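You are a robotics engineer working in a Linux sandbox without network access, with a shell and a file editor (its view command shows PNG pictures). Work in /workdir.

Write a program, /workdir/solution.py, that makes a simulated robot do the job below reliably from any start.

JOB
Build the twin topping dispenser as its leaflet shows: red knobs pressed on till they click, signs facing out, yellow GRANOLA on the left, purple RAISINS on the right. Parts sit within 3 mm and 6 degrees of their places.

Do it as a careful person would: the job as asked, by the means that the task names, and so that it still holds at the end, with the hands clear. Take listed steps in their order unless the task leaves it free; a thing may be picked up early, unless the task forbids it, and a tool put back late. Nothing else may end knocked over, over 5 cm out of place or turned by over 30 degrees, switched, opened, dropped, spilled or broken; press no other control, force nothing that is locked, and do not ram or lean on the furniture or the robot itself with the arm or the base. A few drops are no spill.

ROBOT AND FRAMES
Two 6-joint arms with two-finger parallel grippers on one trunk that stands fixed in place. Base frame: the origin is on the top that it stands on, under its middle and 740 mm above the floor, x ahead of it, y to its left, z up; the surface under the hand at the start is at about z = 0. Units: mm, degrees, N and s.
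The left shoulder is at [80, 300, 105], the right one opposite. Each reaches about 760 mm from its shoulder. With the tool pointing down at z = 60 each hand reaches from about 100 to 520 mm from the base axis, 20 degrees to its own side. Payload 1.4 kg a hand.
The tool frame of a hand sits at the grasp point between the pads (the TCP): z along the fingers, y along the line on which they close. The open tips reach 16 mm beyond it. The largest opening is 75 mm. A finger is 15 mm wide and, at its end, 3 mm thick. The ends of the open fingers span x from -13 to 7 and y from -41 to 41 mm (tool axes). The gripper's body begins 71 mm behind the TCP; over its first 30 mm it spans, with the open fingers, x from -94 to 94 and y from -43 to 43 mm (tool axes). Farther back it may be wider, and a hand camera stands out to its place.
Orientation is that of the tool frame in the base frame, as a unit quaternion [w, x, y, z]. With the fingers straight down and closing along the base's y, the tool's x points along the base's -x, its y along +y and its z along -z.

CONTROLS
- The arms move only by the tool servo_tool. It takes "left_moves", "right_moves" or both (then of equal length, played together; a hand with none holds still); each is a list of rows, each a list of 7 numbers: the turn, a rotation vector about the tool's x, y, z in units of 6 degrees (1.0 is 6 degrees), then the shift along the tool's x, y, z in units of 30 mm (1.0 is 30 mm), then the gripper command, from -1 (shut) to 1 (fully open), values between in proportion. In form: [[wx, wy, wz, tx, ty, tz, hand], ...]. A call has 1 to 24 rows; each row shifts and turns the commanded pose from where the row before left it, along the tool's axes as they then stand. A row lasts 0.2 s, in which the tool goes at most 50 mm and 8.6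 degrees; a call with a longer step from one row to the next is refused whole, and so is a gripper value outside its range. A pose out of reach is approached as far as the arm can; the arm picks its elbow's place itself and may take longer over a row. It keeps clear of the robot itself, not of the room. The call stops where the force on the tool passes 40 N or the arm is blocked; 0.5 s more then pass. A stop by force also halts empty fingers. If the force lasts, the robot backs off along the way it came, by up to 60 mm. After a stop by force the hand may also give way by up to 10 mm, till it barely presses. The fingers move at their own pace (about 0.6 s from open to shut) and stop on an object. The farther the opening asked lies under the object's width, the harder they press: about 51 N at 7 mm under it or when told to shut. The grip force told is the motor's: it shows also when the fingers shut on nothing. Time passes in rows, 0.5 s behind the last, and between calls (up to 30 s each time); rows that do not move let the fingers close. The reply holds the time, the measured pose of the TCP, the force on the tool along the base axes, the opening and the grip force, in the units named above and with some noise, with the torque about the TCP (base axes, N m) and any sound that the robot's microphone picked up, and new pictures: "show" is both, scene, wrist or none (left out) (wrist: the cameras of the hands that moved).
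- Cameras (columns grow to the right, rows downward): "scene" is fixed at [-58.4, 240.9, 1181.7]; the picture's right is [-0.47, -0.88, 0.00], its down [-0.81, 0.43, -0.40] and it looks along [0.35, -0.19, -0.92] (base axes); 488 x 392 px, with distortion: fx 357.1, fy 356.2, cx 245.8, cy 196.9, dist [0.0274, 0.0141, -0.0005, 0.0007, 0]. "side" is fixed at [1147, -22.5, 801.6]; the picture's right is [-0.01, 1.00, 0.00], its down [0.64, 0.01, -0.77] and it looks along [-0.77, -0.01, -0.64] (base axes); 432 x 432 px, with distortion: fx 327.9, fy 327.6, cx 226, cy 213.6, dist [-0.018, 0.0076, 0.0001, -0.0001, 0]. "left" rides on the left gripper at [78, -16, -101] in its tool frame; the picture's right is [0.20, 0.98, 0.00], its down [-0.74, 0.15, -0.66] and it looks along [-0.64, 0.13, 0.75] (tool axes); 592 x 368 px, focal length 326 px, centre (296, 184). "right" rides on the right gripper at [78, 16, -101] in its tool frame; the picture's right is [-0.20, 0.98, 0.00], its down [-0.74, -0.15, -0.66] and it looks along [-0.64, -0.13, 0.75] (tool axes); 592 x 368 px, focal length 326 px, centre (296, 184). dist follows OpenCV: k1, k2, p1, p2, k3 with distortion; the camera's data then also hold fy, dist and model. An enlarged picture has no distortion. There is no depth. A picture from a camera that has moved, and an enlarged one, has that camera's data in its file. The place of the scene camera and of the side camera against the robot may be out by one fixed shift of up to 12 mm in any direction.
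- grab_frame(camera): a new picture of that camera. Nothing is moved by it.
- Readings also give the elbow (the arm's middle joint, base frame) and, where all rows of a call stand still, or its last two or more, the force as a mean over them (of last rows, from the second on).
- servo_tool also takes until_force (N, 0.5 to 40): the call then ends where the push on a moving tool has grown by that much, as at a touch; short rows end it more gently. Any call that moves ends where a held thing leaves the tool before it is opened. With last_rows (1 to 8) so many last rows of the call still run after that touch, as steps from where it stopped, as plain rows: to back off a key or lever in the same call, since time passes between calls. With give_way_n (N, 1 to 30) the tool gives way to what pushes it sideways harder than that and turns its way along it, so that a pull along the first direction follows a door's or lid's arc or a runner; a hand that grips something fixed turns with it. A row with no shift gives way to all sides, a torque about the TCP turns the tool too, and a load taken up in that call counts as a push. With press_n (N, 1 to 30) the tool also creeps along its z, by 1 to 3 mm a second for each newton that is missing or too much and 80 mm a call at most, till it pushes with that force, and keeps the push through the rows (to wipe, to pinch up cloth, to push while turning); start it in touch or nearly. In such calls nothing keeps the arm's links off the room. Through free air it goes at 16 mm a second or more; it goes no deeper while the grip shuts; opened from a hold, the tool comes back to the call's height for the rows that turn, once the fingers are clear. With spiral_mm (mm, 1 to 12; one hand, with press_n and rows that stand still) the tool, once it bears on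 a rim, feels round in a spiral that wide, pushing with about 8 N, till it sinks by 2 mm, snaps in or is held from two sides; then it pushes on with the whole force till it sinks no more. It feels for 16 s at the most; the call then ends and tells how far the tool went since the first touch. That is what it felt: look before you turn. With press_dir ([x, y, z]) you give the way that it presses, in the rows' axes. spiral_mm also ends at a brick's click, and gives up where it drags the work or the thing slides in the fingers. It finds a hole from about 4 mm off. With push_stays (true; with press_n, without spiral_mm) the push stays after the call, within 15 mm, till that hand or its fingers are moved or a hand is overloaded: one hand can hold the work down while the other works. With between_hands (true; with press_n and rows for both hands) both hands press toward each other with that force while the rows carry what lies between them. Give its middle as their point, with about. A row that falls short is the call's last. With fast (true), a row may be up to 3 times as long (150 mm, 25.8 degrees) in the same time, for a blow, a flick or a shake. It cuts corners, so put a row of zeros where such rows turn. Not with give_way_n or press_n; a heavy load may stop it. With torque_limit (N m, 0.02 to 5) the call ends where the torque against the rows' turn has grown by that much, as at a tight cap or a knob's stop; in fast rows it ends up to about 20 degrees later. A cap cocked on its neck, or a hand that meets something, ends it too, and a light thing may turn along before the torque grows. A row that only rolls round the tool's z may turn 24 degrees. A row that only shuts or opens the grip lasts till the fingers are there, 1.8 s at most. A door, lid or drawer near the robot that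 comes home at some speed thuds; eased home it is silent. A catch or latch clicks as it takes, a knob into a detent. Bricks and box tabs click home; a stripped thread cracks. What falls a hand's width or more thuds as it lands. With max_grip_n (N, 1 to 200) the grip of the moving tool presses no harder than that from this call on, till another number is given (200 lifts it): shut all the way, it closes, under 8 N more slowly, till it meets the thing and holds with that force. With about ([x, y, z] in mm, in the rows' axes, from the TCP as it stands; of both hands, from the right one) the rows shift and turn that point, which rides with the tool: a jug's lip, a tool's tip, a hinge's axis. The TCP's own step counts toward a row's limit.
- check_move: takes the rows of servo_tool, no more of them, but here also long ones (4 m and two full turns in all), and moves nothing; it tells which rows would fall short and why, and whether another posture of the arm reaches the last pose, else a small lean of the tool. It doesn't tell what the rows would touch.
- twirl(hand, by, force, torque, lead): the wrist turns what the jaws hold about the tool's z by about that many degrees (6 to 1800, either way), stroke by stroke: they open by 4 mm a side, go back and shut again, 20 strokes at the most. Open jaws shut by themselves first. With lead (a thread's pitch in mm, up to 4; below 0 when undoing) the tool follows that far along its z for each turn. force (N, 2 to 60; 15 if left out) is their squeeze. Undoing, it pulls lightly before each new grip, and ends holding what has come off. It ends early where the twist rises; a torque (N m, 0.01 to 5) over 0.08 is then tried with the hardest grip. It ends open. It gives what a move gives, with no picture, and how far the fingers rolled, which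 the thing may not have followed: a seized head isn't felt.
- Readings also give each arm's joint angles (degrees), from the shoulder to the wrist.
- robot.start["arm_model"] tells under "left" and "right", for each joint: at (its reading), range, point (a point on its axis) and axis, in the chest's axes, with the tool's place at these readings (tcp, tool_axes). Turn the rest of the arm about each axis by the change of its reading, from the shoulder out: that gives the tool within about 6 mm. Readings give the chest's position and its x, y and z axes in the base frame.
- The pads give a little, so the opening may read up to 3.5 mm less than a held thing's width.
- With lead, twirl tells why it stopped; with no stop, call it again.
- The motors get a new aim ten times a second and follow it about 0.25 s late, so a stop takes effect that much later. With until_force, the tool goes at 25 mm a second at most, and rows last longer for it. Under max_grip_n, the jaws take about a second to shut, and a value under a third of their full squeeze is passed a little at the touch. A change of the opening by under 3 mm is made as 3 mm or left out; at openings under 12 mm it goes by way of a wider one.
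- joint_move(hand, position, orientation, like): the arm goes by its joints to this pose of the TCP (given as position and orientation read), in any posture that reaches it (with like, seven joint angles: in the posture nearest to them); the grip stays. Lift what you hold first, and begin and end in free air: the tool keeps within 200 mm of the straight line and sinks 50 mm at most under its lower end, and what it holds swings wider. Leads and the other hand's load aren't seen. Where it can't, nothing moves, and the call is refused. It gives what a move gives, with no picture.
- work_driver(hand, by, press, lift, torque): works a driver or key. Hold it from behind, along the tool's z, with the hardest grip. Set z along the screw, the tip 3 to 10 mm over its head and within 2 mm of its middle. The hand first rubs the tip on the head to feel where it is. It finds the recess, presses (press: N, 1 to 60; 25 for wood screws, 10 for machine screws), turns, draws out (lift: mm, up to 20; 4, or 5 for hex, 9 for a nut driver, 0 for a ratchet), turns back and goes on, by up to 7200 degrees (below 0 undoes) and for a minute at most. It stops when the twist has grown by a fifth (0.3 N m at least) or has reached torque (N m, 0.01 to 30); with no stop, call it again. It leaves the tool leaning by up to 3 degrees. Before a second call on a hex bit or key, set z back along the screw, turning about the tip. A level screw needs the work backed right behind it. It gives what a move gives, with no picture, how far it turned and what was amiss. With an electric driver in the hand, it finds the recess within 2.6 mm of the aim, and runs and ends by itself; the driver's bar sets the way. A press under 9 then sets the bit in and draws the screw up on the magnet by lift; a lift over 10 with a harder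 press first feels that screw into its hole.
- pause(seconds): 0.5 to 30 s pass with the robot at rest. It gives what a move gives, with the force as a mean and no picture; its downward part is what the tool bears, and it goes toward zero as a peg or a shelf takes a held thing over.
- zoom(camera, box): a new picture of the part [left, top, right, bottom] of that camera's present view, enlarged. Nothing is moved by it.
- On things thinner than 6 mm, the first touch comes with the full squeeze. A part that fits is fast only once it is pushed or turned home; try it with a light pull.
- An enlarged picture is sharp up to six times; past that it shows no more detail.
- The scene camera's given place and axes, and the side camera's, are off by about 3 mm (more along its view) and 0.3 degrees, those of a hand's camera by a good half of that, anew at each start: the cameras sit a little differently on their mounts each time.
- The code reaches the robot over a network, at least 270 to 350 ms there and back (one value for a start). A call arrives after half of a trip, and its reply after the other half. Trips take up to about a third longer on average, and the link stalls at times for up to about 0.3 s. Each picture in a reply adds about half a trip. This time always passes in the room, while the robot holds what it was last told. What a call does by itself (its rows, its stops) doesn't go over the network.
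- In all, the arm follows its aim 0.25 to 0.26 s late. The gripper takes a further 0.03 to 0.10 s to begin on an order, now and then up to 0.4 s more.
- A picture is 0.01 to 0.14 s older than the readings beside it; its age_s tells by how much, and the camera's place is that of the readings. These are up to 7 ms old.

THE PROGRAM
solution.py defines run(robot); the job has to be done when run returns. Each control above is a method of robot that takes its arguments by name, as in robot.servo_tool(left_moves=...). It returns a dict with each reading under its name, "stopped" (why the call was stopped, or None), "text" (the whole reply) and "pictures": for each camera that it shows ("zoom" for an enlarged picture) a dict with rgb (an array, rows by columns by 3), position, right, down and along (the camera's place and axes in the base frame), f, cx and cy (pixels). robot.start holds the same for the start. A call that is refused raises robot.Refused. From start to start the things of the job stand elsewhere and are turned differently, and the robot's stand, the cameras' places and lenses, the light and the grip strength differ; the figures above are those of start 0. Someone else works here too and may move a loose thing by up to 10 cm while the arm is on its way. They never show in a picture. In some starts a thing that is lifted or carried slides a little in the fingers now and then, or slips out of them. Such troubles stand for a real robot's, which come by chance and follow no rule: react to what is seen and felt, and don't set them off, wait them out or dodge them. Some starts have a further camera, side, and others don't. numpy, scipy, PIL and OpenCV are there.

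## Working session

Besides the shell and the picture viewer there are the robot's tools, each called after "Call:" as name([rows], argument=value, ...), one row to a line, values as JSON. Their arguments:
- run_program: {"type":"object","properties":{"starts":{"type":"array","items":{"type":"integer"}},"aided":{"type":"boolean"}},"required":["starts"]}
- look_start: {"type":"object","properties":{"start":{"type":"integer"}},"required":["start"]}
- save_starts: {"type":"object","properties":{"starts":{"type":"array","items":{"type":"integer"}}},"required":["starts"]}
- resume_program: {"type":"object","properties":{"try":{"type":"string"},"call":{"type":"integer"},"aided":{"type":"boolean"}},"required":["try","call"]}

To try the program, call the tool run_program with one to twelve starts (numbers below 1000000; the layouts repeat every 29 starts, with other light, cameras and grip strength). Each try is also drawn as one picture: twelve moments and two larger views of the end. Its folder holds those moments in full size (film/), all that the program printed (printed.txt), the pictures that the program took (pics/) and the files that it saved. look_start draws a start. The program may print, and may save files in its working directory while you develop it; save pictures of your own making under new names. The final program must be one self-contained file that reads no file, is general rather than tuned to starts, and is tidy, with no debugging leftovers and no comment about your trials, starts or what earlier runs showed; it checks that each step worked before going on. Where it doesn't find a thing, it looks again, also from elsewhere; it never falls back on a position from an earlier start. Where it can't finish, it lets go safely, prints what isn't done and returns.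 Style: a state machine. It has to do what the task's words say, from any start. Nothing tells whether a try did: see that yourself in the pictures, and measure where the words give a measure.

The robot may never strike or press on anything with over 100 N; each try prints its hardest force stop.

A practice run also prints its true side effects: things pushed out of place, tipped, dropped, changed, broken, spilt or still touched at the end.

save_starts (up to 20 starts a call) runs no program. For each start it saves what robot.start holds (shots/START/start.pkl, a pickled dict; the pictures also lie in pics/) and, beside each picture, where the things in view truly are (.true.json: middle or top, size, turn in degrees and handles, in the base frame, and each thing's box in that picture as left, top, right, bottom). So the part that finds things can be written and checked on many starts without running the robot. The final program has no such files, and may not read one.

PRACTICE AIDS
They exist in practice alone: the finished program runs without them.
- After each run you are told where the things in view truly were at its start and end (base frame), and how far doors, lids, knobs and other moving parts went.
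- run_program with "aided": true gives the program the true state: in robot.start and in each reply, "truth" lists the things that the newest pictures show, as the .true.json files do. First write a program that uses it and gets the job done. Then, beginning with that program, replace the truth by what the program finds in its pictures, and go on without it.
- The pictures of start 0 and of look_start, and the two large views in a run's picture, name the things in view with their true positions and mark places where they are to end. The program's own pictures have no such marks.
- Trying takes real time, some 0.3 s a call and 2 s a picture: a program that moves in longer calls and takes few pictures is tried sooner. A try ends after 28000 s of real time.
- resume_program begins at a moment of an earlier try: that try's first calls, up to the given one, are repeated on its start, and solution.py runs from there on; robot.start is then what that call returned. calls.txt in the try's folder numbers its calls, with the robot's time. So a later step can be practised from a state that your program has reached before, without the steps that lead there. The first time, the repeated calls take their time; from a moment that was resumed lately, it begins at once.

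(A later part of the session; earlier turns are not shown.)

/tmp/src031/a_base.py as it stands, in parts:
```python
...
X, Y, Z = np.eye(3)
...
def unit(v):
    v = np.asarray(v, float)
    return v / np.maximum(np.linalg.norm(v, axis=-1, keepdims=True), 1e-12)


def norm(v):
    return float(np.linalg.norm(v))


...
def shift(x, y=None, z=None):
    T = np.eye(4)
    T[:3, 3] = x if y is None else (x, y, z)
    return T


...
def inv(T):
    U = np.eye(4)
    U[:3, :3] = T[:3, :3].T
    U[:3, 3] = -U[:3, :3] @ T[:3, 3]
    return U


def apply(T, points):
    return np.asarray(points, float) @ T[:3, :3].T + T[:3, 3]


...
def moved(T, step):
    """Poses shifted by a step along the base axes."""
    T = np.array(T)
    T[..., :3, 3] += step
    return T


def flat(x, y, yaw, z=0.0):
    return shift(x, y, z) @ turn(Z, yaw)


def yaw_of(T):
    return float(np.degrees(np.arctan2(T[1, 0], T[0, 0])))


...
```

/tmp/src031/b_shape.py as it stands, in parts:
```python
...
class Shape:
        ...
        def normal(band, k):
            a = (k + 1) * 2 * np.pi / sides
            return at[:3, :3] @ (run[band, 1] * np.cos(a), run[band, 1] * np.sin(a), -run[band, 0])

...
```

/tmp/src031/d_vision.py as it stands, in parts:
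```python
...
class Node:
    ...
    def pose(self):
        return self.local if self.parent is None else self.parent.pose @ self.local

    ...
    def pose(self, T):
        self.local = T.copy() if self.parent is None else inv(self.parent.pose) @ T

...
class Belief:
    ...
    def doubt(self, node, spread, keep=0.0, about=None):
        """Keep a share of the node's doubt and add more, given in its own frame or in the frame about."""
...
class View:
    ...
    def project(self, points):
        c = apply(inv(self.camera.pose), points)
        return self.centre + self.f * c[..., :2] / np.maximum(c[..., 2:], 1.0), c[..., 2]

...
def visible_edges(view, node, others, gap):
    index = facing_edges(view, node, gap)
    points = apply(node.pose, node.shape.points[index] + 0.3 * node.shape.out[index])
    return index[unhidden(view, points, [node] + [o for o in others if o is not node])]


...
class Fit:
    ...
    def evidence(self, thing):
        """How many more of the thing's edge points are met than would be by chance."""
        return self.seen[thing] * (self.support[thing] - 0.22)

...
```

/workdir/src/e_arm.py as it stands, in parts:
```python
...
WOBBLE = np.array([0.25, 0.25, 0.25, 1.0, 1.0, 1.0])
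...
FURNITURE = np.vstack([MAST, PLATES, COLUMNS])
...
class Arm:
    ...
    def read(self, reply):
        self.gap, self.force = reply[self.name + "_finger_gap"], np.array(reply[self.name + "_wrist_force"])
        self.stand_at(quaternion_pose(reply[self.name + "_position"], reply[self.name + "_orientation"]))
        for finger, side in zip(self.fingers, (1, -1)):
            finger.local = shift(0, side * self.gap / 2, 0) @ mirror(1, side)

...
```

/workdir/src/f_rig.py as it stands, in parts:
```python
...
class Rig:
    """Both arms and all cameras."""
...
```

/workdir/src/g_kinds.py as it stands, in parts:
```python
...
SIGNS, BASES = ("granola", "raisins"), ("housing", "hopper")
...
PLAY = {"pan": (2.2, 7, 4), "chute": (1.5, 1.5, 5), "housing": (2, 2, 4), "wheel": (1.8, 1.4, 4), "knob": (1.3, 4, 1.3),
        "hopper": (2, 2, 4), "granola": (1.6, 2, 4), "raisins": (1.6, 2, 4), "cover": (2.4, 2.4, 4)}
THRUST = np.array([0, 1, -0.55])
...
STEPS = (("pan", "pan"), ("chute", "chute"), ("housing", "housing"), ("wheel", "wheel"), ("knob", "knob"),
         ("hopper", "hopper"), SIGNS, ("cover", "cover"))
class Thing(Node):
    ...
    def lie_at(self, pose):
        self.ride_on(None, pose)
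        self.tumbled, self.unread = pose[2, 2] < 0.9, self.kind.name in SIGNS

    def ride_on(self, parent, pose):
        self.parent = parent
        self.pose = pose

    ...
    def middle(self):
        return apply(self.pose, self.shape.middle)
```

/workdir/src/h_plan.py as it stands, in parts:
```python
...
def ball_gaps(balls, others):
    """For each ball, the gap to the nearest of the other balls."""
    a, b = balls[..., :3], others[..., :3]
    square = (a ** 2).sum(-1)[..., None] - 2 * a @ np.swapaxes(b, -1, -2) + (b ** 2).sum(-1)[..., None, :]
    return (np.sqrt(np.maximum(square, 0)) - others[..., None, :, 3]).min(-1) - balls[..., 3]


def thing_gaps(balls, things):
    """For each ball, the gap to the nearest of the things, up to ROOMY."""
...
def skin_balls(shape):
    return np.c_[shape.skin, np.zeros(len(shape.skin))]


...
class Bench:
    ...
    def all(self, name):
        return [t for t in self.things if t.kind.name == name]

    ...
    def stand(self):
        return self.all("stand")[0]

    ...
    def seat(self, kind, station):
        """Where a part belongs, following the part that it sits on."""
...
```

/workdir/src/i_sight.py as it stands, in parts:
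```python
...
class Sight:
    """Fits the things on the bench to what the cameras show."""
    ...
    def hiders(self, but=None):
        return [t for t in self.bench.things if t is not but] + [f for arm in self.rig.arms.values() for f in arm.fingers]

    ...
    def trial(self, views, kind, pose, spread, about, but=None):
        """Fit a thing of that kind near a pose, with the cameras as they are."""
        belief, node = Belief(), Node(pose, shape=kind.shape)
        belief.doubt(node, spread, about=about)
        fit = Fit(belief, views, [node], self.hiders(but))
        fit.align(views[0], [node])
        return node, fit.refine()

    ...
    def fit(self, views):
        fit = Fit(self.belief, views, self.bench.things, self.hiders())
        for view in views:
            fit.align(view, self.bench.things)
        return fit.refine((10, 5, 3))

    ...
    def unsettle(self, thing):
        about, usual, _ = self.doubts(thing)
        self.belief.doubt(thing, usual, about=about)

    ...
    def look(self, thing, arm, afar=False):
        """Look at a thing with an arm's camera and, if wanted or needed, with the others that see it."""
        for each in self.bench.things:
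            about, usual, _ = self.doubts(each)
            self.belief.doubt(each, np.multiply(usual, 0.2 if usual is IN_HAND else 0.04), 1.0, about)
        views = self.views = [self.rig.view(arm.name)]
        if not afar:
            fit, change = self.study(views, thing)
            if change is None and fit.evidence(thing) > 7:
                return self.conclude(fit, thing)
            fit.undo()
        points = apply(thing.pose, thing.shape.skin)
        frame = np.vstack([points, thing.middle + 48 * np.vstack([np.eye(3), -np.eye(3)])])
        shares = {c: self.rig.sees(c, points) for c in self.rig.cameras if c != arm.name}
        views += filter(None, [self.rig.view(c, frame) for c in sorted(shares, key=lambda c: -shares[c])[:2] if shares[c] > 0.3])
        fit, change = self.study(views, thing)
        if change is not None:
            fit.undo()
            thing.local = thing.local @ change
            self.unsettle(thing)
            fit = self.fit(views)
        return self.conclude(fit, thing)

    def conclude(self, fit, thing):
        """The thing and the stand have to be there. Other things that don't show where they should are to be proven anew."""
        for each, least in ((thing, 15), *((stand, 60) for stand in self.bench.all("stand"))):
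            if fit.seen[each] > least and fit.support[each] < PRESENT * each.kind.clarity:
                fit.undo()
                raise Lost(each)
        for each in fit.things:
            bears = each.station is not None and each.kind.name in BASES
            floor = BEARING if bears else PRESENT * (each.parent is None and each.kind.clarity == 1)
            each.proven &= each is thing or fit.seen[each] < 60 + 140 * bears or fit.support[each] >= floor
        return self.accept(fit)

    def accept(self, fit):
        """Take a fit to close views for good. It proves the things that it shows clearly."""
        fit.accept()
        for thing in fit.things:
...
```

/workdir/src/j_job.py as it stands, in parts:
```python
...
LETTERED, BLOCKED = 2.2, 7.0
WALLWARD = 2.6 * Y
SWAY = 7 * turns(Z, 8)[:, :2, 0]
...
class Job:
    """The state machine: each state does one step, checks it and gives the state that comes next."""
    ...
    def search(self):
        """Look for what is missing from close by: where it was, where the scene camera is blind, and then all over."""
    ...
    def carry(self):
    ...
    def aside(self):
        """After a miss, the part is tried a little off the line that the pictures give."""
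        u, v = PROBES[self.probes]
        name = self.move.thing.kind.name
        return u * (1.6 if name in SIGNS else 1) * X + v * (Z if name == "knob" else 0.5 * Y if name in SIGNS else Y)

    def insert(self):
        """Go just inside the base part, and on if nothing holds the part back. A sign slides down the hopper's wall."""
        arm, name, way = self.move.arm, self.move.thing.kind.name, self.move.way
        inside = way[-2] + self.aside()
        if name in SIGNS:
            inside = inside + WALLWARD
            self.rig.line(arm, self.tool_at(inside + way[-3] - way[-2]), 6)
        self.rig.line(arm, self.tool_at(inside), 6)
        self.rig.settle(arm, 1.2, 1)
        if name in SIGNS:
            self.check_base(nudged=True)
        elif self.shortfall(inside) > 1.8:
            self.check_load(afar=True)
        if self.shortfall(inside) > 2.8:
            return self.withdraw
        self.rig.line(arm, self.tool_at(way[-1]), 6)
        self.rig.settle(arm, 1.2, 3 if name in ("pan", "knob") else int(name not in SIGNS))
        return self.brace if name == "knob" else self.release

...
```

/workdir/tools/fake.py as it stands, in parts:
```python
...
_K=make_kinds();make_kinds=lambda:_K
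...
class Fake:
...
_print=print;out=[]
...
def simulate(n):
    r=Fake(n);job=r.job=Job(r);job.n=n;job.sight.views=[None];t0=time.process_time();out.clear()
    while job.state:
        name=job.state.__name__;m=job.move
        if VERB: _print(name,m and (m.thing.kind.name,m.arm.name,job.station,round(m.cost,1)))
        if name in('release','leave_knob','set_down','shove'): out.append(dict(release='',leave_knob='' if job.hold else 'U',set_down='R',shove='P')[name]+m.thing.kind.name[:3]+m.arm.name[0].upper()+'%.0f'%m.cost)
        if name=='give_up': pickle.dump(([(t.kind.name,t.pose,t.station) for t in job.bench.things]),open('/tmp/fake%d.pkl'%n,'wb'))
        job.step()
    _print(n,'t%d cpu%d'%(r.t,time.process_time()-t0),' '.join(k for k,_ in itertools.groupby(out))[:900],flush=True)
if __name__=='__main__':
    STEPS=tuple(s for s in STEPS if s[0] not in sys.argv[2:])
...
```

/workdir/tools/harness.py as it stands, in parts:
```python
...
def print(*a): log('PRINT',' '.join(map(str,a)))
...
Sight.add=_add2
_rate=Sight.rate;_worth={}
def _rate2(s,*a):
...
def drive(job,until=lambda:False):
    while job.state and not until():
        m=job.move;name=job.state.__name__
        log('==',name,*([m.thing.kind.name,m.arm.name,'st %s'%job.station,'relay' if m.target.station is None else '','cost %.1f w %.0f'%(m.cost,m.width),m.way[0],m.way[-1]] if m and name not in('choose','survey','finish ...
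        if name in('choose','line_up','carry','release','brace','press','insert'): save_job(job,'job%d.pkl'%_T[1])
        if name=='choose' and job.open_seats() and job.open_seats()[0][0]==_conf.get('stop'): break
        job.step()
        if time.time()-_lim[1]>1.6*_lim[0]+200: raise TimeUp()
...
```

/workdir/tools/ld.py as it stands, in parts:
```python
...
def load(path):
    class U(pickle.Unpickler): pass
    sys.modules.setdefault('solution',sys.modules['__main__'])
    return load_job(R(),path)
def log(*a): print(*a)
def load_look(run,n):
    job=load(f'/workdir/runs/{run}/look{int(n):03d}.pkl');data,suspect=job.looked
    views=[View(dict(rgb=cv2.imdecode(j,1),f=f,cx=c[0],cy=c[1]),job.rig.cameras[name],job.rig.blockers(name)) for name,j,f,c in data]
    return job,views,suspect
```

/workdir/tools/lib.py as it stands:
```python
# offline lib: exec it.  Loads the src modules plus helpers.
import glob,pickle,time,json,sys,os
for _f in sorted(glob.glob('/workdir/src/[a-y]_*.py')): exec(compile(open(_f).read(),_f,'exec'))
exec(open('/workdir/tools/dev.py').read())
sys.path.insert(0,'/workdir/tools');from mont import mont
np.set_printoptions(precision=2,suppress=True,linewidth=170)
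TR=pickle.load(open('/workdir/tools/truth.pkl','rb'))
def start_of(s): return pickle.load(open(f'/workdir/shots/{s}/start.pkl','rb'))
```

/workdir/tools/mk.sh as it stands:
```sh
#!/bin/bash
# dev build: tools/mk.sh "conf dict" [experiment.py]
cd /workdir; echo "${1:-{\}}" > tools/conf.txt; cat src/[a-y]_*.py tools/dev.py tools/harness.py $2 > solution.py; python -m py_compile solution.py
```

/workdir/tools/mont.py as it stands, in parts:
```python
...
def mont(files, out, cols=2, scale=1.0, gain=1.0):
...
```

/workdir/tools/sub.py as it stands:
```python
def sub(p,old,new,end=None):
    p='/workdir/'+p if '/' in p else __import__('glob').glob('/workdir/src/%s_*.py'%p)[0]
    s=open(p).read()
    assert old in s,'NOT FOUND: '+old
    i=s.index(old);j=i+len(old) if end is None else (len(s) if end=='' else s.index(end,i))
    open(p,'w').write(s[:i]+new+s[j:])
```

View /workdir/v/a.png

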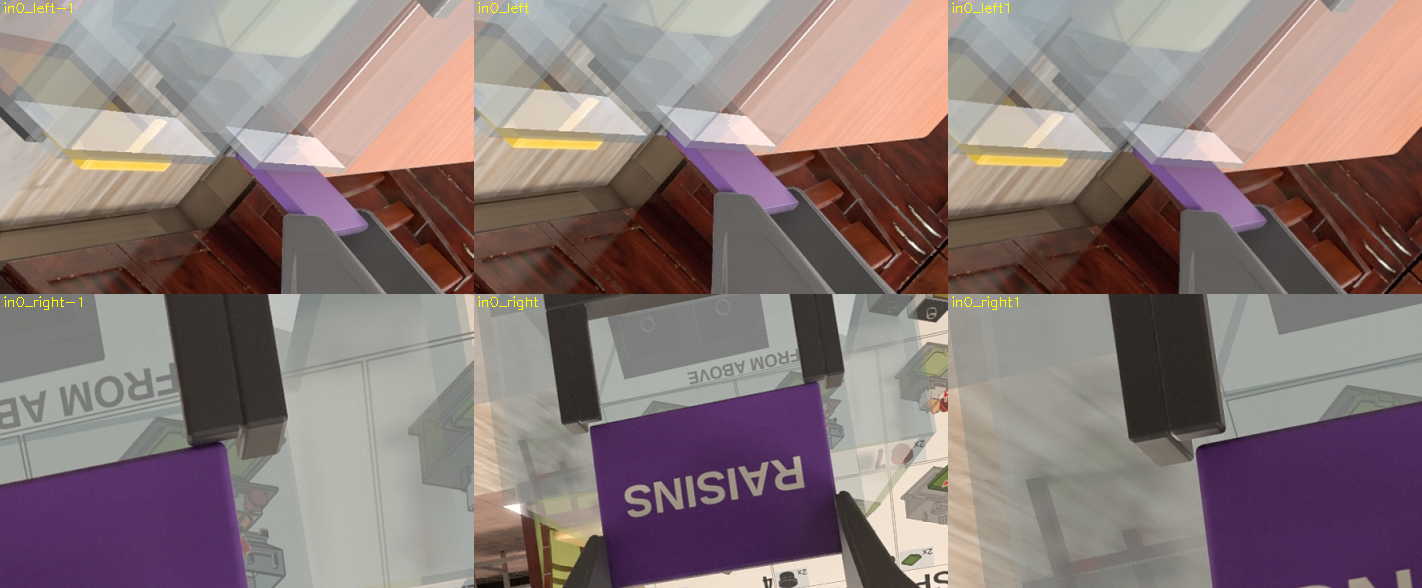

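```bash
cd /workdir; grep "look\|CHANGE" runs/033_start33/log.txt | head -12 | cut -c1-170; cat tools/lk.py; cat tools/ld.py
```

```text
1395.7 c908   look1 ri+le+sc 0.7s d [-0.1  0.1  0.1  0.6 -0.7  0.5] *2673/0.39 sta 192/0.50 hop 1035/0.35
1401.4 c914   look2 ri+le+si 0.3s d [ 0.1  0.0  0.0 -0.0  0.1 -0.0] *118/0.53 
1405.7 c919   look3 ri+le+si 0.4s d [ 0.0 -0.0 -0.2  0.0  0.1 -0.0] *117/0.51 
1405.7 c922   look4 ri+le+sc 0.7s d [ 0.1  0.0  0.2  0.6 -0.5  0.3] *2682/0.38 sta 199/0.50
1413.3 c932   look5 ri+le+sc 0.7s d [-0.0  0.1  0.1  0.5 -0.5  0.3] *2682/0.39 sta 201/0.51
1418.3 c938   look6 ri+le+si 0.3s d [ 0.0  0.0  0.0  0.0 -0.2  0.0] *118/0.52 
1421.0 c942   look7 ri+le+si 0.3s d [-0.1  0.0  0.0 -0.0 -0.1  0.0] *119/0.51 
1425.2 c947   look8 ri+le+si 0.4s d [-0.1  0.0 -0.1 -0.0  0.0 -0.0] *117/0.52 
1425.2 c950   look9 ri+le+sc 0.7s d [ 0.1  0.0  0.1  0.5 -0.3  0.3] *2674/0.39 sta 199/0.51
1432.9 c960   look10 ri+le+sc 0.7s d [-0.1  0.1  0.1  0.5 -0.4  0.3] *2660/0.40 sta 199/0.52
1438.5 c966   look11 ri+le+sc 0.3s d [ 0.2  0.0  0.6 -0.0  0.1 -0.0] *130/0.52 sta 142/0.55
1444.1 c972   look12 ri+le+sc 0.4s d [-0.3 -0.0  0.1  0.0 -0.3  0.0] *127/0.53 sta 150/0.54
# montage of looks (re-fitted with current sources): lk.py rundir cols scale n[:view[:x,y,w,h]] ...   (n with suffix b = before the fit, r = raw)
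exec(open('/workdir/tools/ld.py').read())
d,cols,sc=sys.argv[1],int(sys.argv[2]),float(sys.argv[3]);ims=[]
for a in sys.argv[4:]:
    n,*rest=a.split(':');job,views,sus=load_look(d,n.rstrip('br'))
    if n[-1] not in 'br':
        L=sus.local if sus else None;fit,ch=job.sight.study(views,sus);print(end="" if ch is None else "CHANGE %s "%twist(ch))
        if sus: print(n,sus.kind.name,twist(inv(L)@sus.local),fit.seen[sus],round(fit.support[sus],2))
    for k,v in enumerate(views):
        if rest and str(k) not in rest[0]: continue
        im=draw(v,job.bench.things if n[-1]!='r' else [],job.sight.hiders(),scale=sc,gain=1.3,gap=6)
        if len(rest)>1: x,y,w,h=(int(float(t)*sc) for t in rest[1].split(','));im=im[y:y+h,x:x+w].copy()
        cv2.putText(im,n,(3,14),0,.5,(255,255,255),1);ims.append(im)
mont(ims,'/workdir/v/a.png',cols)
# offline: exec it; load(path) gives a job from a pickle with current sources
exec(open('/workdir/tools/lib.py').read())
_src=open('/workdir/tools/harness.py').read()
exec(_src[_src.index('def save_job'):_src.index('def run(')].replace("_T[1]=n","pass"))
import io
class R:
    class Refused(Exception): pass
def load(path):
    class U(pickle.Unpickler): pass
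    sys.modules.setdefault('solution',sys.modules['__main__'])
    return load_job(R(),path)
def log(*a): print(*a)
def load_look(run,n):
    job=load(f'/workdir/runs/{run}/look{int(n):03d}.pkl');data,suspect=job.looked
    views=[View(dict(rgb=cv2.imdecode(j,1),f=f,cx=c[0],cy=c[1]),job.rig.cameras[name],job.rig.blockers(name)) for name,j,f,c in data]
    return job,views,suspect
```

```bash
cd /workdir; python tools/lk.py 033_start33 2 1.5 3:01 4:01; python - <<'E'
exec(open('/workdir/tools/ld.py').read())
def main():
    job,views,sus=load_look('033_start33',3)
    S=job.bench.stand;print('stand',S.middle.round(1),yaw_of(S.pose))
    for t in job.bench.things:
        if t.kind.name in('hopper','housing','raisins','granola'): print(t.kind.name,t.middle.round(1),round(yaw_of(t.pose),1))
    for c,n in job.rig.cameras.items(): print(c,apply(inv(sus.pose),n.pose[:3,3]).round(0))
main()
E
```

```text
3 raisins [ 0.09 -0.01 -0.22 -0.    0.1  -0.01] 117 0.51
4 hopper [ 0.08  0.04  0.16  0.63 -0.5   0.28] 2684 0.37
stand [ 344.7 -305.3   54.1] -93.54837979758942
granola [ 296.8 -237.6  213. ] -93.4
raisins [ 289.6 -370.1  237.2] -93.7
housing [ 339.7 -371.9  115.2] 86.1
housing [ 348.2 -239.9  115.2] 86.8
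hopper [ 335.3 -372.3  180.7] -93.7
hopper [ 344.6 -239.4  180.4] -93.3
left [-544.  119.  135.]
right [ -10. -138.   53.]
scene [-312.   75.  985.]
side [-808. -359.  666.]
```

View /workdir/v/a.png

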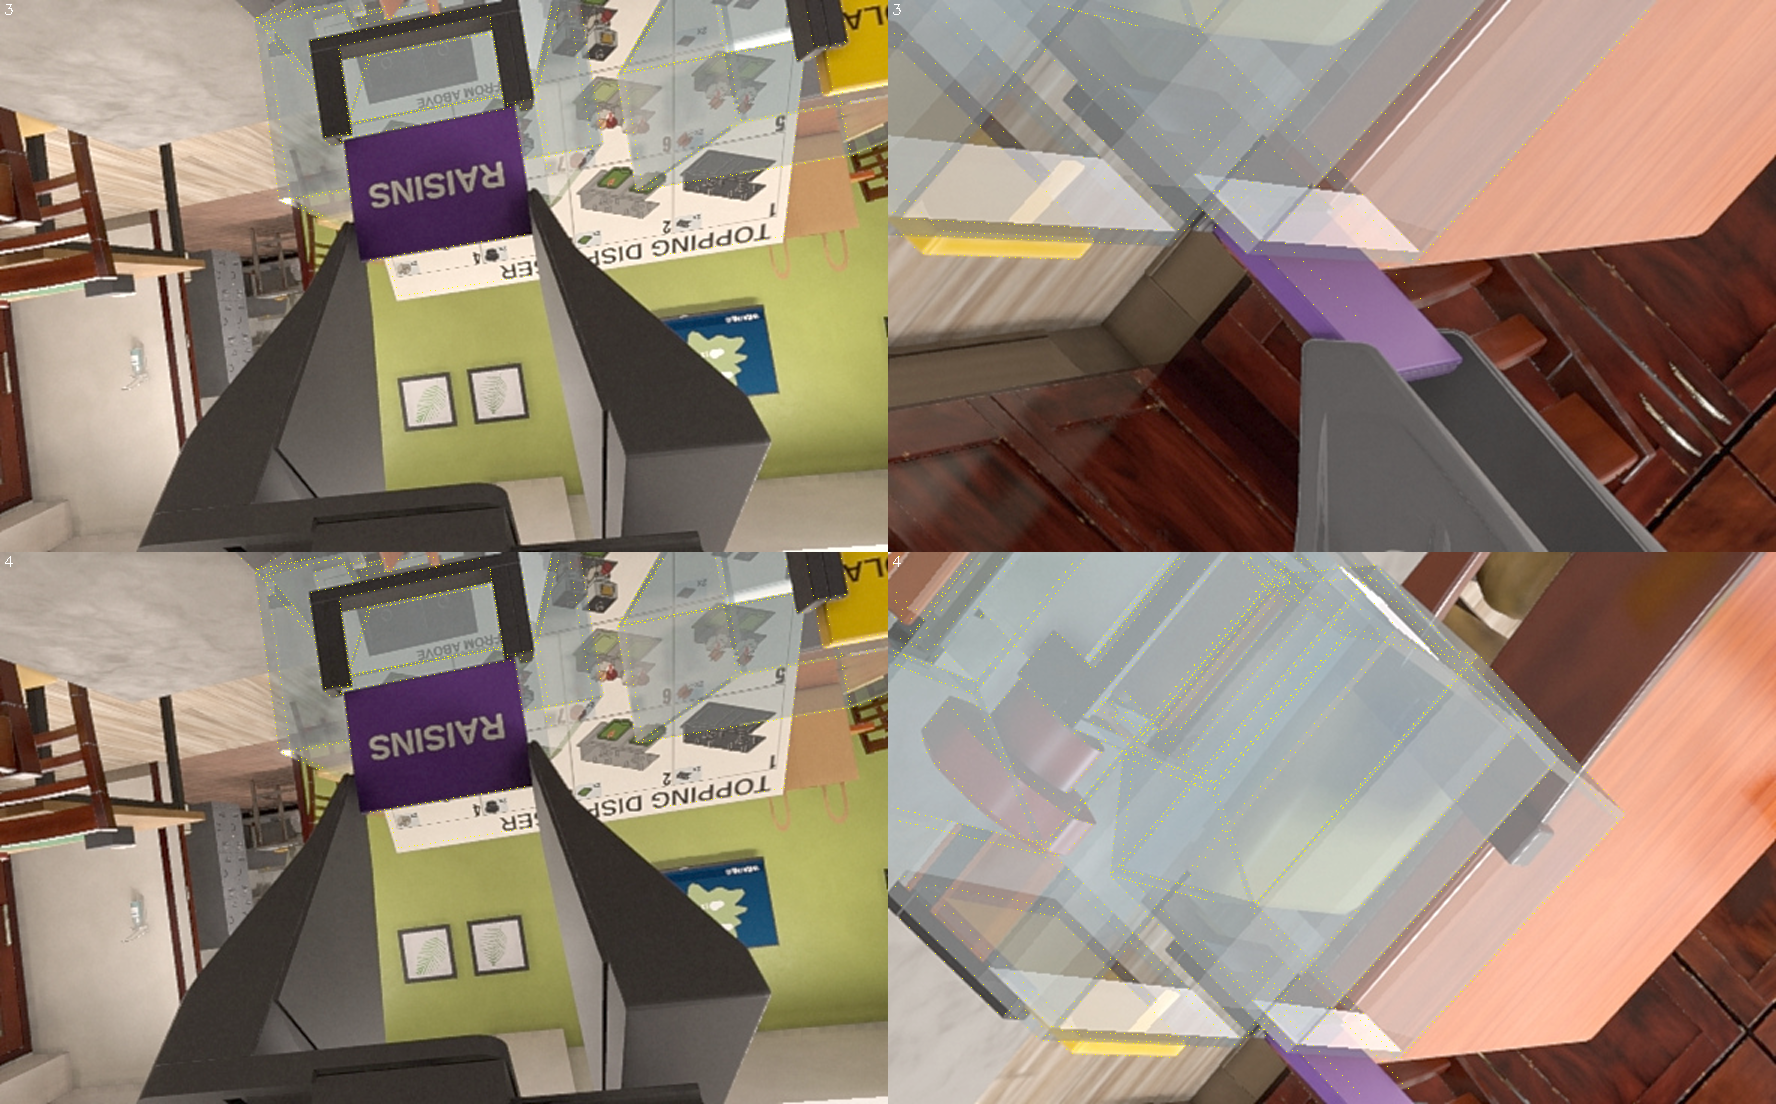

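```bash
cd /workdir; sed -n '/^def draw/,/^def /p' tools/dev.py | head -30; python - <<'E'
exec(open('/workdir/tools/ld.py').read())
def main():
    job,views,sus=load_look('033_start33',3)
    ims=[]
    for v,box in ((views[0],(190,10,200,180)),(views[1],(170,90,240,200))):
        im=cv2.resize(v.rgb,None,fx=4,fy=4,interpolation=cv2.INTER_CUBIC)
        for t in job.bench.things:
            i=visible_edges(v,t,job.sight.hiders(),5)
            if len(i):
                for p in v.project(apply(t.pose,t.shape.points[i]))[0]: cv2.circle(im,tuple(((p+.5)*4).astype(int).tolist()),2,(0,255,0) if t is sus else (255,0,0),-1)
        x,y,w,h=np.multiply(box,4);ims.append(im[y:y+h,x:x+w].copy())
    mont(ims,'/workdir/v/a.png',2)
main()
E
```

```text
def draw(view,things,hiders=None,scale=1,gain=1.,gap=5):
    im=(255*(view.rgb[...,::-1]/255.)**(1/gain)).astype(np.uint8)
    im=cv2.resize(im,None,fx=scale,fy=scale,interpolation=cv2.INTER_CUBIC if scale>=1 else cv2.INTER_AREA)
    for t in things:
        i=visible_edges(view,t,things if hiders is None else hiders,gap/scale)
        for u,v in (view.project(apply(t.pose,t.shape.points[i]))[0]+.5)*scale:
            if 0<=u<im.shape[1] and 0<=v<im.shape[0]: im[int(v),int(u)]=(0,255,255) if t.shape.tint else (255,0,255)
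    return im
```

View /workdir/v/a.png

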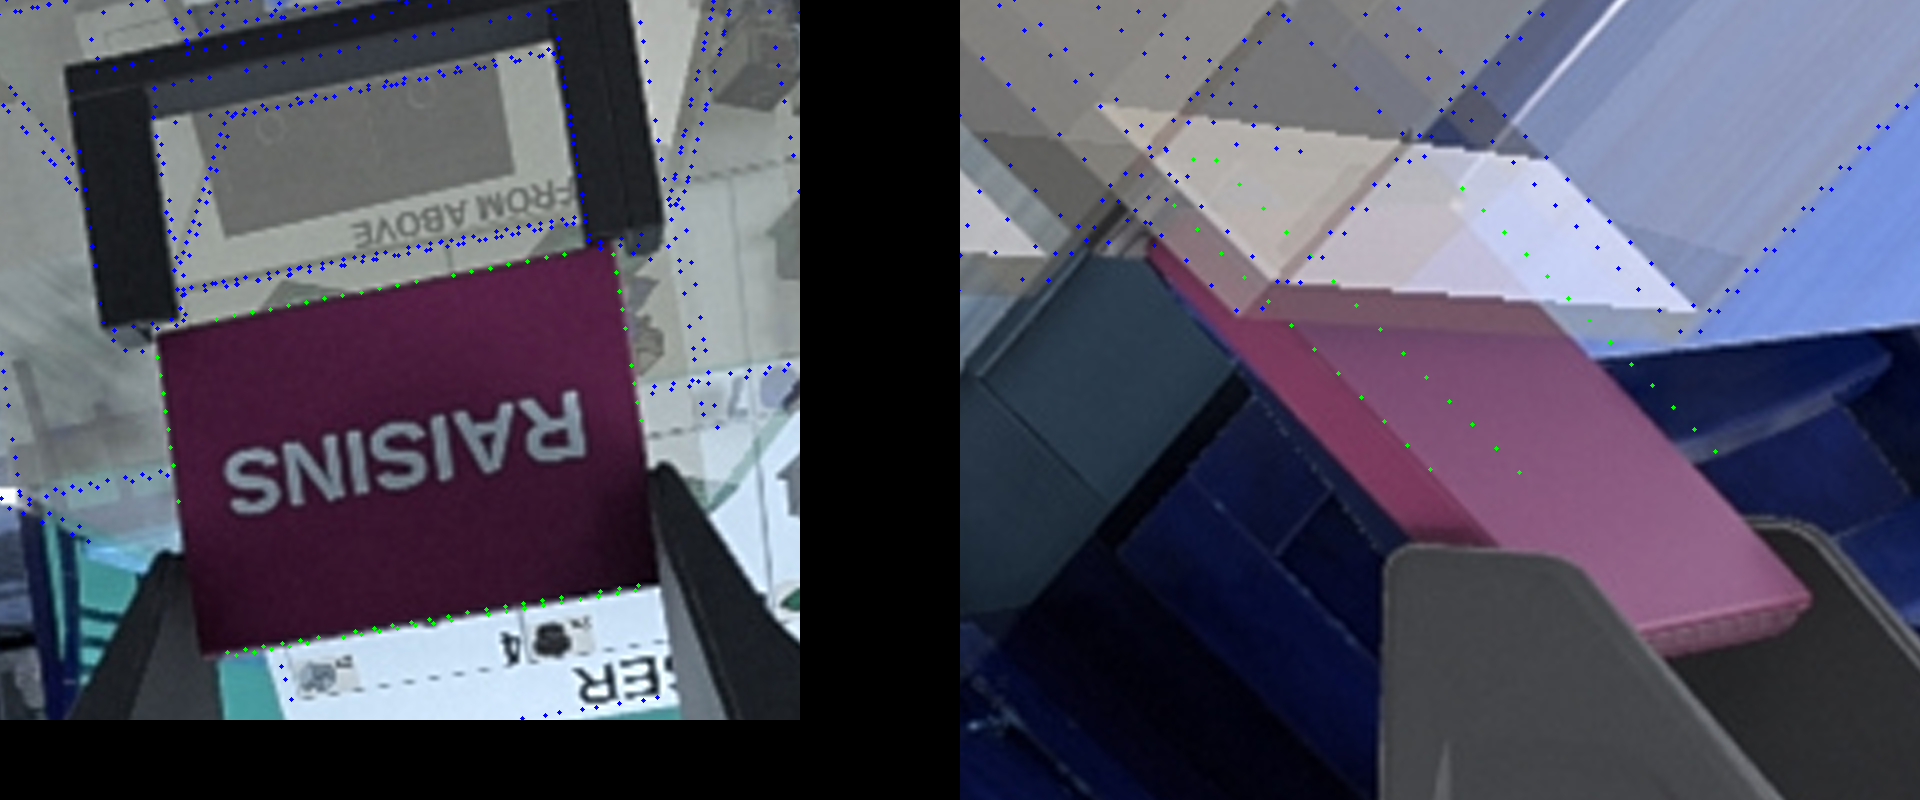

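```bash
cd /workdir
cat > /tmp/k.py <<'E'
exec(open('/workdir/tools/ld.py').read())
import glob
def main():
  for run in sys.argv[1:]:
    L=open('/workdir/runs/%s/log.txt'%run).read().split('\n');res=[]
    for l in L:
        m=re.search(r'look(\d+) \w+\+',l)
        if not m: continue
        job,views,sus=load_look(run,m[1])
        if sus is None or not sus.carried: continue
        s=job.sight;fit=s.fit(views)
        line=unit(sus.middle-views[0].camera.pose[:3,3])
        a,fa=s.trial(views[1:],sus.kind,sus.pose,(.05,.05,.05,.3,.3,.3),shift(sus.middle),sus)
        b,fb=s.trial(views[1:],sus.kind,sus.pose,(.5,.5,.5,3,3,3),shift(sus.middle),sus)
        d=apply(b.pose,sus.shape.middle)-sus.middle;ea,eb=fa.evidence(a),fb.evidence(b)
        res.append((m[1],sus.kind.name,ea,eb,d@line,norm(d)))
    print(run,len(res),' | '.join('%s %s %.0f>%.0f d%.1f/%.1f'%r for r in res if r[3]>1.1*r[2]+1.5 and r[5]>1.3)[:1500],flush=True)
main()
E
python /tmp/k.py 033_start33 031_start49 031_start36 > /tmp/k1.txt & python /tmp/k.py 031_start33 031_start46 > /tmp/k2.txt; wait; cat /tmp/k1.txt /tmp/k2.txt
```

```text
033_start33 17 2 raisins 4>24 d-3.1/3.2 | 3 raisins 2>20 d-3.0/3.0 | 6 raisins 3>22 d-3.1/3.2 | 7 raisins 2>24 d-3.2/3.2 | 8 raisins 2>21 d-3.1/3.2 | 11 raisins 6>29 d-3.5/3.5 | 12 raisins 7>20 d-3.3/3.4 | 15 raisins 13>30 d-3.4/3.4 | 16 raisins 4>21 d-3.2/3.9 | 19 raisins 8>25 d-3.8/3.8 | 20 raisins 8>22 d-3.6/3.6 | 23 raisins 9>20 d-4.0/4.0 | 24 raisins 7>20 d-3.7/3.7 | 27 raisins 4>13 d-0.3/3.2 | 28 raisins 13>17 d-0.2/3.2
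031_start49 40 49 chute 20>29 d-1.8/1.9 | 89 knob 19>30 d-1.6/1.6
031_start36 30 34 chute 23>28 d0.1/1.3 | 62 housing 23>28 d1.5/3.2 | 70 housing 0>56 d3.1/10.3 | 107 knob 1>13 d-1.3/2.6 | 122 knob 1>6 d1.3/2.1
031_start33 81 180 raisins 5>26 d-3.3/3.4 | 181 raisins 5>24 d-3.0/3.0 | 182 raisins 3>25 d-3.1/3.2 | 185 raisins 2>25 d-3.3/3.4 | 188 raisins 5>17 d-3.9/3.9 | 189 raisins 2>22 d-3.3/3.3 | 192 raisins 4>25 d-3.3/3.3 | 193 raisins 3>24 d-3.4/3.4 | 198 raisins 8>11 d-1.2/4.6 | 201 raisins 10>13 d-4.2/4.4 | 202 raisins 10>14 d-4.1/4.1 | 205 raisins 8>15 d-4.0/4.0 | 206 raisins 9>14 d-4.3/4.4 | 209 raisins 8>13 d-3.6/4.7 | 212 raisins 9>15 d-4.0/4.0 | 213 raisins 11>15 d-4.0/4.0 | 216 raisins 8>13 d-4.0/4.0 | 217 raisins 7>13 d-4.1/4.1 | 223 raisins 8>11 d-3.9/3.9 | 224 raisins 7>16 d-4.3/4.9 | 227 raisins 8>16 d-4.3/4.8 | 230 raisins 6>17 d-4.2/4.9 | 233 raisins 9>15 d-3.8/3.8 | 234 raisins 11>17 d-4.4/5.0 | 237 raisins 6>16 d-4.2/5.0 | 238 raisins 7>17 d-4.4/5.1 | 239 raisins 8>16 d-4.0/4.3 | 240 raisins 8>18 d-4.3/4.7 | 243 raisins 10>15 d-4.1/4.2 | 249 raisins 9>18 d-4.4/5.1 | 252 raisins 8>17 d-4.4/4.8 | 253 raisins 7>15 d-4.1/4.7 | 257 raisins 10>16 d-3.8/3.9 | 258 raisins 10>15 d-4.1/4.1 | 259 raisins 8>19 d-3.7/3.8
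031_start46 80 195 granola 16>34 d-2.3/2.5
```

```bash
cd /workdir; cat > /tmp/e3.py <<'E'
exec(open('/workdir/tools/sub.py').read())
sub('i','''            fit = self.fit(views)
        return self.conclude(fit, thing)
''','''            fit = self.fit(views)
        if thing.carried and len(views) > 1 and self.cross_check(views[1:], thing):
            fit = self.fit(views)
        return self.conclude(fit, thing)

    def cross_check(self, views, load):
        """One edge of a thin part is easily taken for the next, and its own hand's camera hardly tells how far off
        the work is. Shift the hand if the views from the side ask for that, and tell whether they did."""
        (here, tied), (there, free) = (self.trial(views, load.kind, load.pose, spread, shift(load.middle), load)
                                       for spread in (np.repeat((0.05, 0.3), 3), np.repeat((0.5, 3), 3)))
        if free.evidence(there) < 1.15 * tied.evidence(here) + 3:
            return False
        hand = load.parent
        hand.pose = moved(hand.pose, apply(there.pose, load.shape.middle) - load.middle)
        self.belief.doubt(hand, WOBBLE, 1.0)
        self.unsettle(load)
        return True
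''')
sub('j','''            inside = inside + WALLWARD
''','''            inside = inside + WALLWARD * min(1 + self.probes, 2)
''')
sub('j','WALLWARD = 2.6 * Y','WALLWARD = 2.5 * Y')
sub('tools/harness.py','''_rate=Sight.rate;''','''_cc=Sight.cross_check
def _cc2(s,v,t):
    p=t.middle;r=_cc(s,v,t)
    if r: log('  CROSS',t.kind.name,t.middle-p)
    return r
Sight.cross_check=_cc2
_rate=Sight.rate;''')
E
python /tmp/e3.py; tools/mk.sh "dict(tmax=600,resume='/workdir/runs/031_start33/job905.pkl',shots=(),trials=[(4,0,-.2,2.5),(0,0,.2,0),(4,0,-.2,5),(4,1.3,-.2,2.5),(4,-1.3,-.2,2.5),(4,2.2,-.2,2.5),(4,-2.2,-.2,2.5),(4,0,-.2,0),(4,0,-.2,2.5)])" tools/x5.py
```

```text
(no output)
```

Call:
resume_program(try="031_start33", call=905, aided=true)

```text
start 33: the program ran to its end; ended at 1547 s after 181 calls; force stops 0; side effects: td card1 is still touched; picture: runs/034_start33/film.png
truly, at the start (base frame, mm): dispenser stand middle [342.0, -323.0, 54.0], turned -94.0 degrees; catch pan middle [302.0, 66.0, 11.0], turned -61.0 degrees; black chute middle [165.0, -281.0, 19.0], turned -13.0 degrees; wheel housing middle [234.0, -97.0, 20.0], turned -37.0 degrees; paddle wheel middle [492.0, -212.0, 21.0], turned -89.0 degrees; clear hopper middle [534.0, 55.0, 53.0], turned 99.0 degrees; granola sign middle [460.0, -287.0, 22.0], turned -91.0 degrees; hopper cover middle [401.0, -105.0, 16.0], turned -167.0 degrees; catch pan middle [378.0, -700.0, 11.0], turned 115.0 degrees; black chute middle [213.0, -588.0, 19.0], turned 161.0 degrees; wheel housing middle [337.0, -534.0, 20.0], turned -154.0 degrees; paddle wheel middle [485.0, -410.0, 21.0], turned -90.0 degrees; clear hopper middle [591.0, -628.0, 53.0], turned -178.0 degrees;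 raisins sign middle [512.0, -288.0, 22.0], turned -91.0 degrees; hopper cover middle [493.0, -509.0, 16.0], turned -178.0 degrees; red knob middle [43.0, -140.0, 15.0], turned -47.0 degrees
truly, at the end (base frame, mm): dispenser stand middle [342.0, -323.0, 54.0], turned -94.0 degrees; catch pan middle [311.0, -386.0, 21.0], turned -94.0 degrees; black chute middle [336.0, -389.0, 76.0], turned 73.0 degrees; wheel housing middle [338.0, -390.0, 115.0], turned -94.0 degrees; paddle wheel middle [328.0, -390.0, 127.0], turned -93.0 degrees; clear hopper middle [335.0, -390.0, 180.0], turned -94.0 degrees; granola sign middle [294.0, -255.0, 213.0], turned -93.0 degrees; hopper cover middle [401.0, -105.0, 16.0], turned -167.0 degrees; catch pan middle [319.0, -256.0, 21.0], turned -93.0 degrees; black chute middle [345.0, -256.0, 76.0], turned -136.0 degrees; wheel housing middle [345.0, -258.0, 115.0], turned -93.0 degrees; paddle wheel middle [334.0, -257.0, 127.0], turned -94.0 degrees; clear hopper middle [341.0, -257.0, 180.0], turned -93.0 degrees; raisins sign middle [287.0, -385.0, 243.0], turned -93.0 degrees; hopper cover middle [493.0, -509.0, 16.0], turned -178.0 degrees; red knob middle [291.0, -254.0, 126.0], turned 88.0 degrees
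placed 13 cpu 28 calls 1086
```

```bash
cd /workdir; grep "EXP\|CROSS\|CRASH" runs/034_start33/log.txt | cut -c1-230 | sed 's/  */ /g'
```

```text
1395.7 c905 EXP hold [-102.9 98.6 43.5 0.6 -10.9 39.0] w 50 [ 0.0 0.2 20.0]
1401.4 c913 CROSS raisins [-3.1 0.7 0.7]
1412.3 c929 EXP IN lean 4 [ 0.0 -0.2 2.5] e0 [0.5 0.2 0.7] Terr [-0.6 -0.1 0. ] tilt 4/0 yaw -0/-0 short -0.4/-0.1 e1 [-0.9 1.0 -0.1] Terr [-0.2 0.2 -0.7] tilt 4/0 yaw -0/-0
1426.7 c946 EXP IN lean 0 [0.0 0.2 0.0] e0 [ 0.1 -0.0 -0.2] Terr [-0.1 -0.5 -0.3] tilt 0/0 yaw 0/-0 short 0.1/0.1 e1 [-0.6 -0.3 0.1] Terr [-0.4 -0.3 -0.1] tilt 1/0 yaw -0/-0
1444.4 c967 EXP IN lean 4 [ 0.0 -0.2 5.0] e0 [-0.5 -0.4 0.1] Terr [-0.5 0.4 -0.4] tilt 4/0 yaw -0/-0 short -0.9/-1.0 e1 [-0.3 1.0 -1.0] Terr [-0.6 0. 0.1] tilt 4/0 yaw -0/-0
1458.5 c984 EXP OUT lean 4 [ 1.3 -0.2 2.5] e0 [-0.6 -0.5 0.5] Terr [-0.5 -0.4 0.2] tilt 4/0 yaw -0/-0 short 2.3/4.6 e1 [0.2 1.1 4.6] Terr [0.3 0.3 0.4] tilt 5/0 yaw -0/-1
1472.4 c1001 EXP OUT lean 4 [-1.3 -0.2 2.5] e0 [ 0.8 -0.7 0.3] Terr [-0.6 -0.3 -0.7] tilt 4/0 yaw -1/-1 short 3.1/5.5 e1 [-0.7 0.8 5.5] Terr [-0.3 0.1 0.4] tilt 5/1 yaw -1/-1
1488.2 c1020 EXP OUT lean 4 [ 2.2 -0.2 2.5] e0 [-0.6 0.2 0.3] Terr [ 0.3 0.1 -0.6] tilt 5/0 yaw 0/-1 short 2.7/4.8 e1 [0.8 1.1 4.8] Terr [-0.1 0.5 0.2] tilt 5/0 yaw -0/-1
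1507.1 c1043 EXP OUT lean 4 [-2.2 -0.2 2.5] e0 [-0.5 0.0 0.2] Terr [-0.6 -0.1 -0.6] tilt 4/0 yaw 0/-1 short 2.9/5.6 e1 [-0.1 1.0 5.6] Terr [ 0.2 0.1 -0.5] tilt 5/0 yaw -1/-1
1525.6 c1066 EXP IN lean 4 [ 0.0 -0.2 0.0] e0 [0.8 0.1 1.3] Terr [-0. 0. -0.6] tilt 4/0 yaw -0/-1 short 0.8/1.1 e1 [-0.0 -0.1 1.1] Terr [-0.1 -0.6 0.1] tilt 4/0 yaw 0/-1
1541.2 c1085 EXP IN lean 4 [ 0.0 -0.2 2.5] e0 [-0.4 -0.5 0.0] Terr [-0.9 0.6 0.7] tilt 4/0 yaw 0/0 short -1.1/-0.9 e1 [-0.1 1.0 -0.9] Terr [-0.4 -0.1 -0.1] tilt 3/0 yaw 0/0
```

```bash
cd /workdir; cat > /tmp/e4.py <<'E'
exec(open('/workdir/tools/sub.py').read())
sub('j','''u * (1.6 if name in SIGNS else 1) * X''','''u * (0.8 if name in SIGNS else 1) * X''')
sub('g','''"granola": (1.6, 2, 4), "raisins": (1.6, 2, 4)''','''"granola": (1.3, 2, 4), "raisins": (1.3, 2, 4)''')
E
python /tmp/e4.py
cat > tools/fall.py <<'E'
# fall.py kinds trials : can a part that lies on one of its sides be brought in?
import sys
_a=sys.argv;sys.argv=_a[:1]
exec(open('/workdir/tools/fake.py').read().split("if __name__")[0])
def trial(n,name,r,rng):
    R=Fake(n);job=R.job=Job(R);job.n=n;job.sight.views=[None];out.clear();job.step();job.step();b=job.bench
    Sight.reconsider=lambda s,v,t:setattr(t,'fell',False);Sight.convinces=lambda s,t:True;Rig.view=lambda *a:None
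    for step in STEPS:
        if name in step:
            k=step.index(name) if name in SIGNS else rng.integers(2)
            o=[t for t in b.all(step[1-k]) if t.station is None][0];o.ride_on(b.stand,b.seat(o.kind,1-k));o.station=1-k;o.unread=False
            break
        for k,nm in enumerate(step):
            t=[t for t in b.all(nm) if t.station is None][0];t.ride_on(b.stand,b.seat(t.kind,k));t.station=k
    t=[t for t in b.all(name) if t.station is None][0];home=t.middle
    for _ in range(999):
        p=home+rng.uniform(.1,1.1)*(b.stand.middle-home)+rng.normal(0,70,3);P=flat(*p[:2],rng.uniform(0,360))@t.kind.rests[r]
        balls=carry(P,skin_balls(t.shape))
        if thing_gaps(balls,[o for o in b.things if o is not t]).min()>3 and ball_gaps(balls,FURNITURE).min()>5 and 60<p[0]<560: break
    t.lie_at(P);t.unread=False;n0=len(out);rel=0
    for _ in range(150):
        if t.station is not None or job.mishaps>1: break
        rel+=job.state.__name__=='set_down';job.step()
    return ('%d'%rel if t.station is not None else 'X(%d:%d,%d)'%(n,*p[:2]))
def main():
    for name in _a[1].split(','):
        name,*only=name.split(':')
        for r in (map(int,only) if only else range(len(_K[name].rests))):
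            rng=np.random.default_rng(r);t0=time.process_time()
            _print(name,r,' '.join(trial(int(rng.integers(29)),name,r,rng) for _ in range(int(_a[2]))),'cpu %.0f'%(time.process_time()-t0),flush=True)
main()
E
(timeout 560 python tools/fall.py granola:1:2,cover,knob 6 > /tmp/f1.txt 2>&1 &) ; timeout 560 python tools/fall.py pan,chute,housing,wheel 6 > /tmp/f2.txt 2>&1; sleep 5; cat /tmp/f1.txt /tmp/f2.txt
```

```text
granola 1 X(13:227,-24) X(14:177,262) X(1:287,-209) X(5:439,-82) X(0:420,-78) X(18:466,-29) cpu 18
granola 2 X(24:341,-111) 1 X(0:466,-91) X(4:244,-266) X(9:190,-371) X(10:316,-157) cpu 18
cover 0 0 0 0 0 0 0 cpu 4
cover 1 X(13:433,-143) X(1:441,-603) X(26:418,-317) X(9:461,-544) X(25:322,-181) X(22:342,-119) cpu 3
cover 2 X(24:352,-216) X(28:477,-272) X(21:445,-47) X(15:315,-75) X(28:440,-284) X(0:438,-241) cpu 3
knob 0 0 1 0 1 1 0 cpu 39
knob 1 0 0 0 1 0 0 cpu 17
knob 2 X(24:202,-213) X(28:270,-285) X(21:215,-17) X(14:290,-240) X(12:207,-106) X(11:88,-86) cpu 111
pan 0 1 1 1 0 1 1 cpu 32
pan 1 X(13:134,-7) X(6:324,-373) X(14:311,-124) X(18:409,-447) X(4:320,-669) X(15:318,-281) cpu 16
chute 0 0 0 0 0 0 0 cpu 5
chute 1 X(13:207,89) X(28:390,-359) X(26:183,-276) X(9:75,-484) X(17:156,-69) X(13:185,-14) cpu 300
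chute 2 1 1 1 1 1 0 cpu 56
housing 0 0 0 0 0 0 0 cpu 3
housing 1 2 2 2 1 1 1 cpu 97
housing 2 0 0 0 0 X(17:268,-199) 0 cpu 4
```

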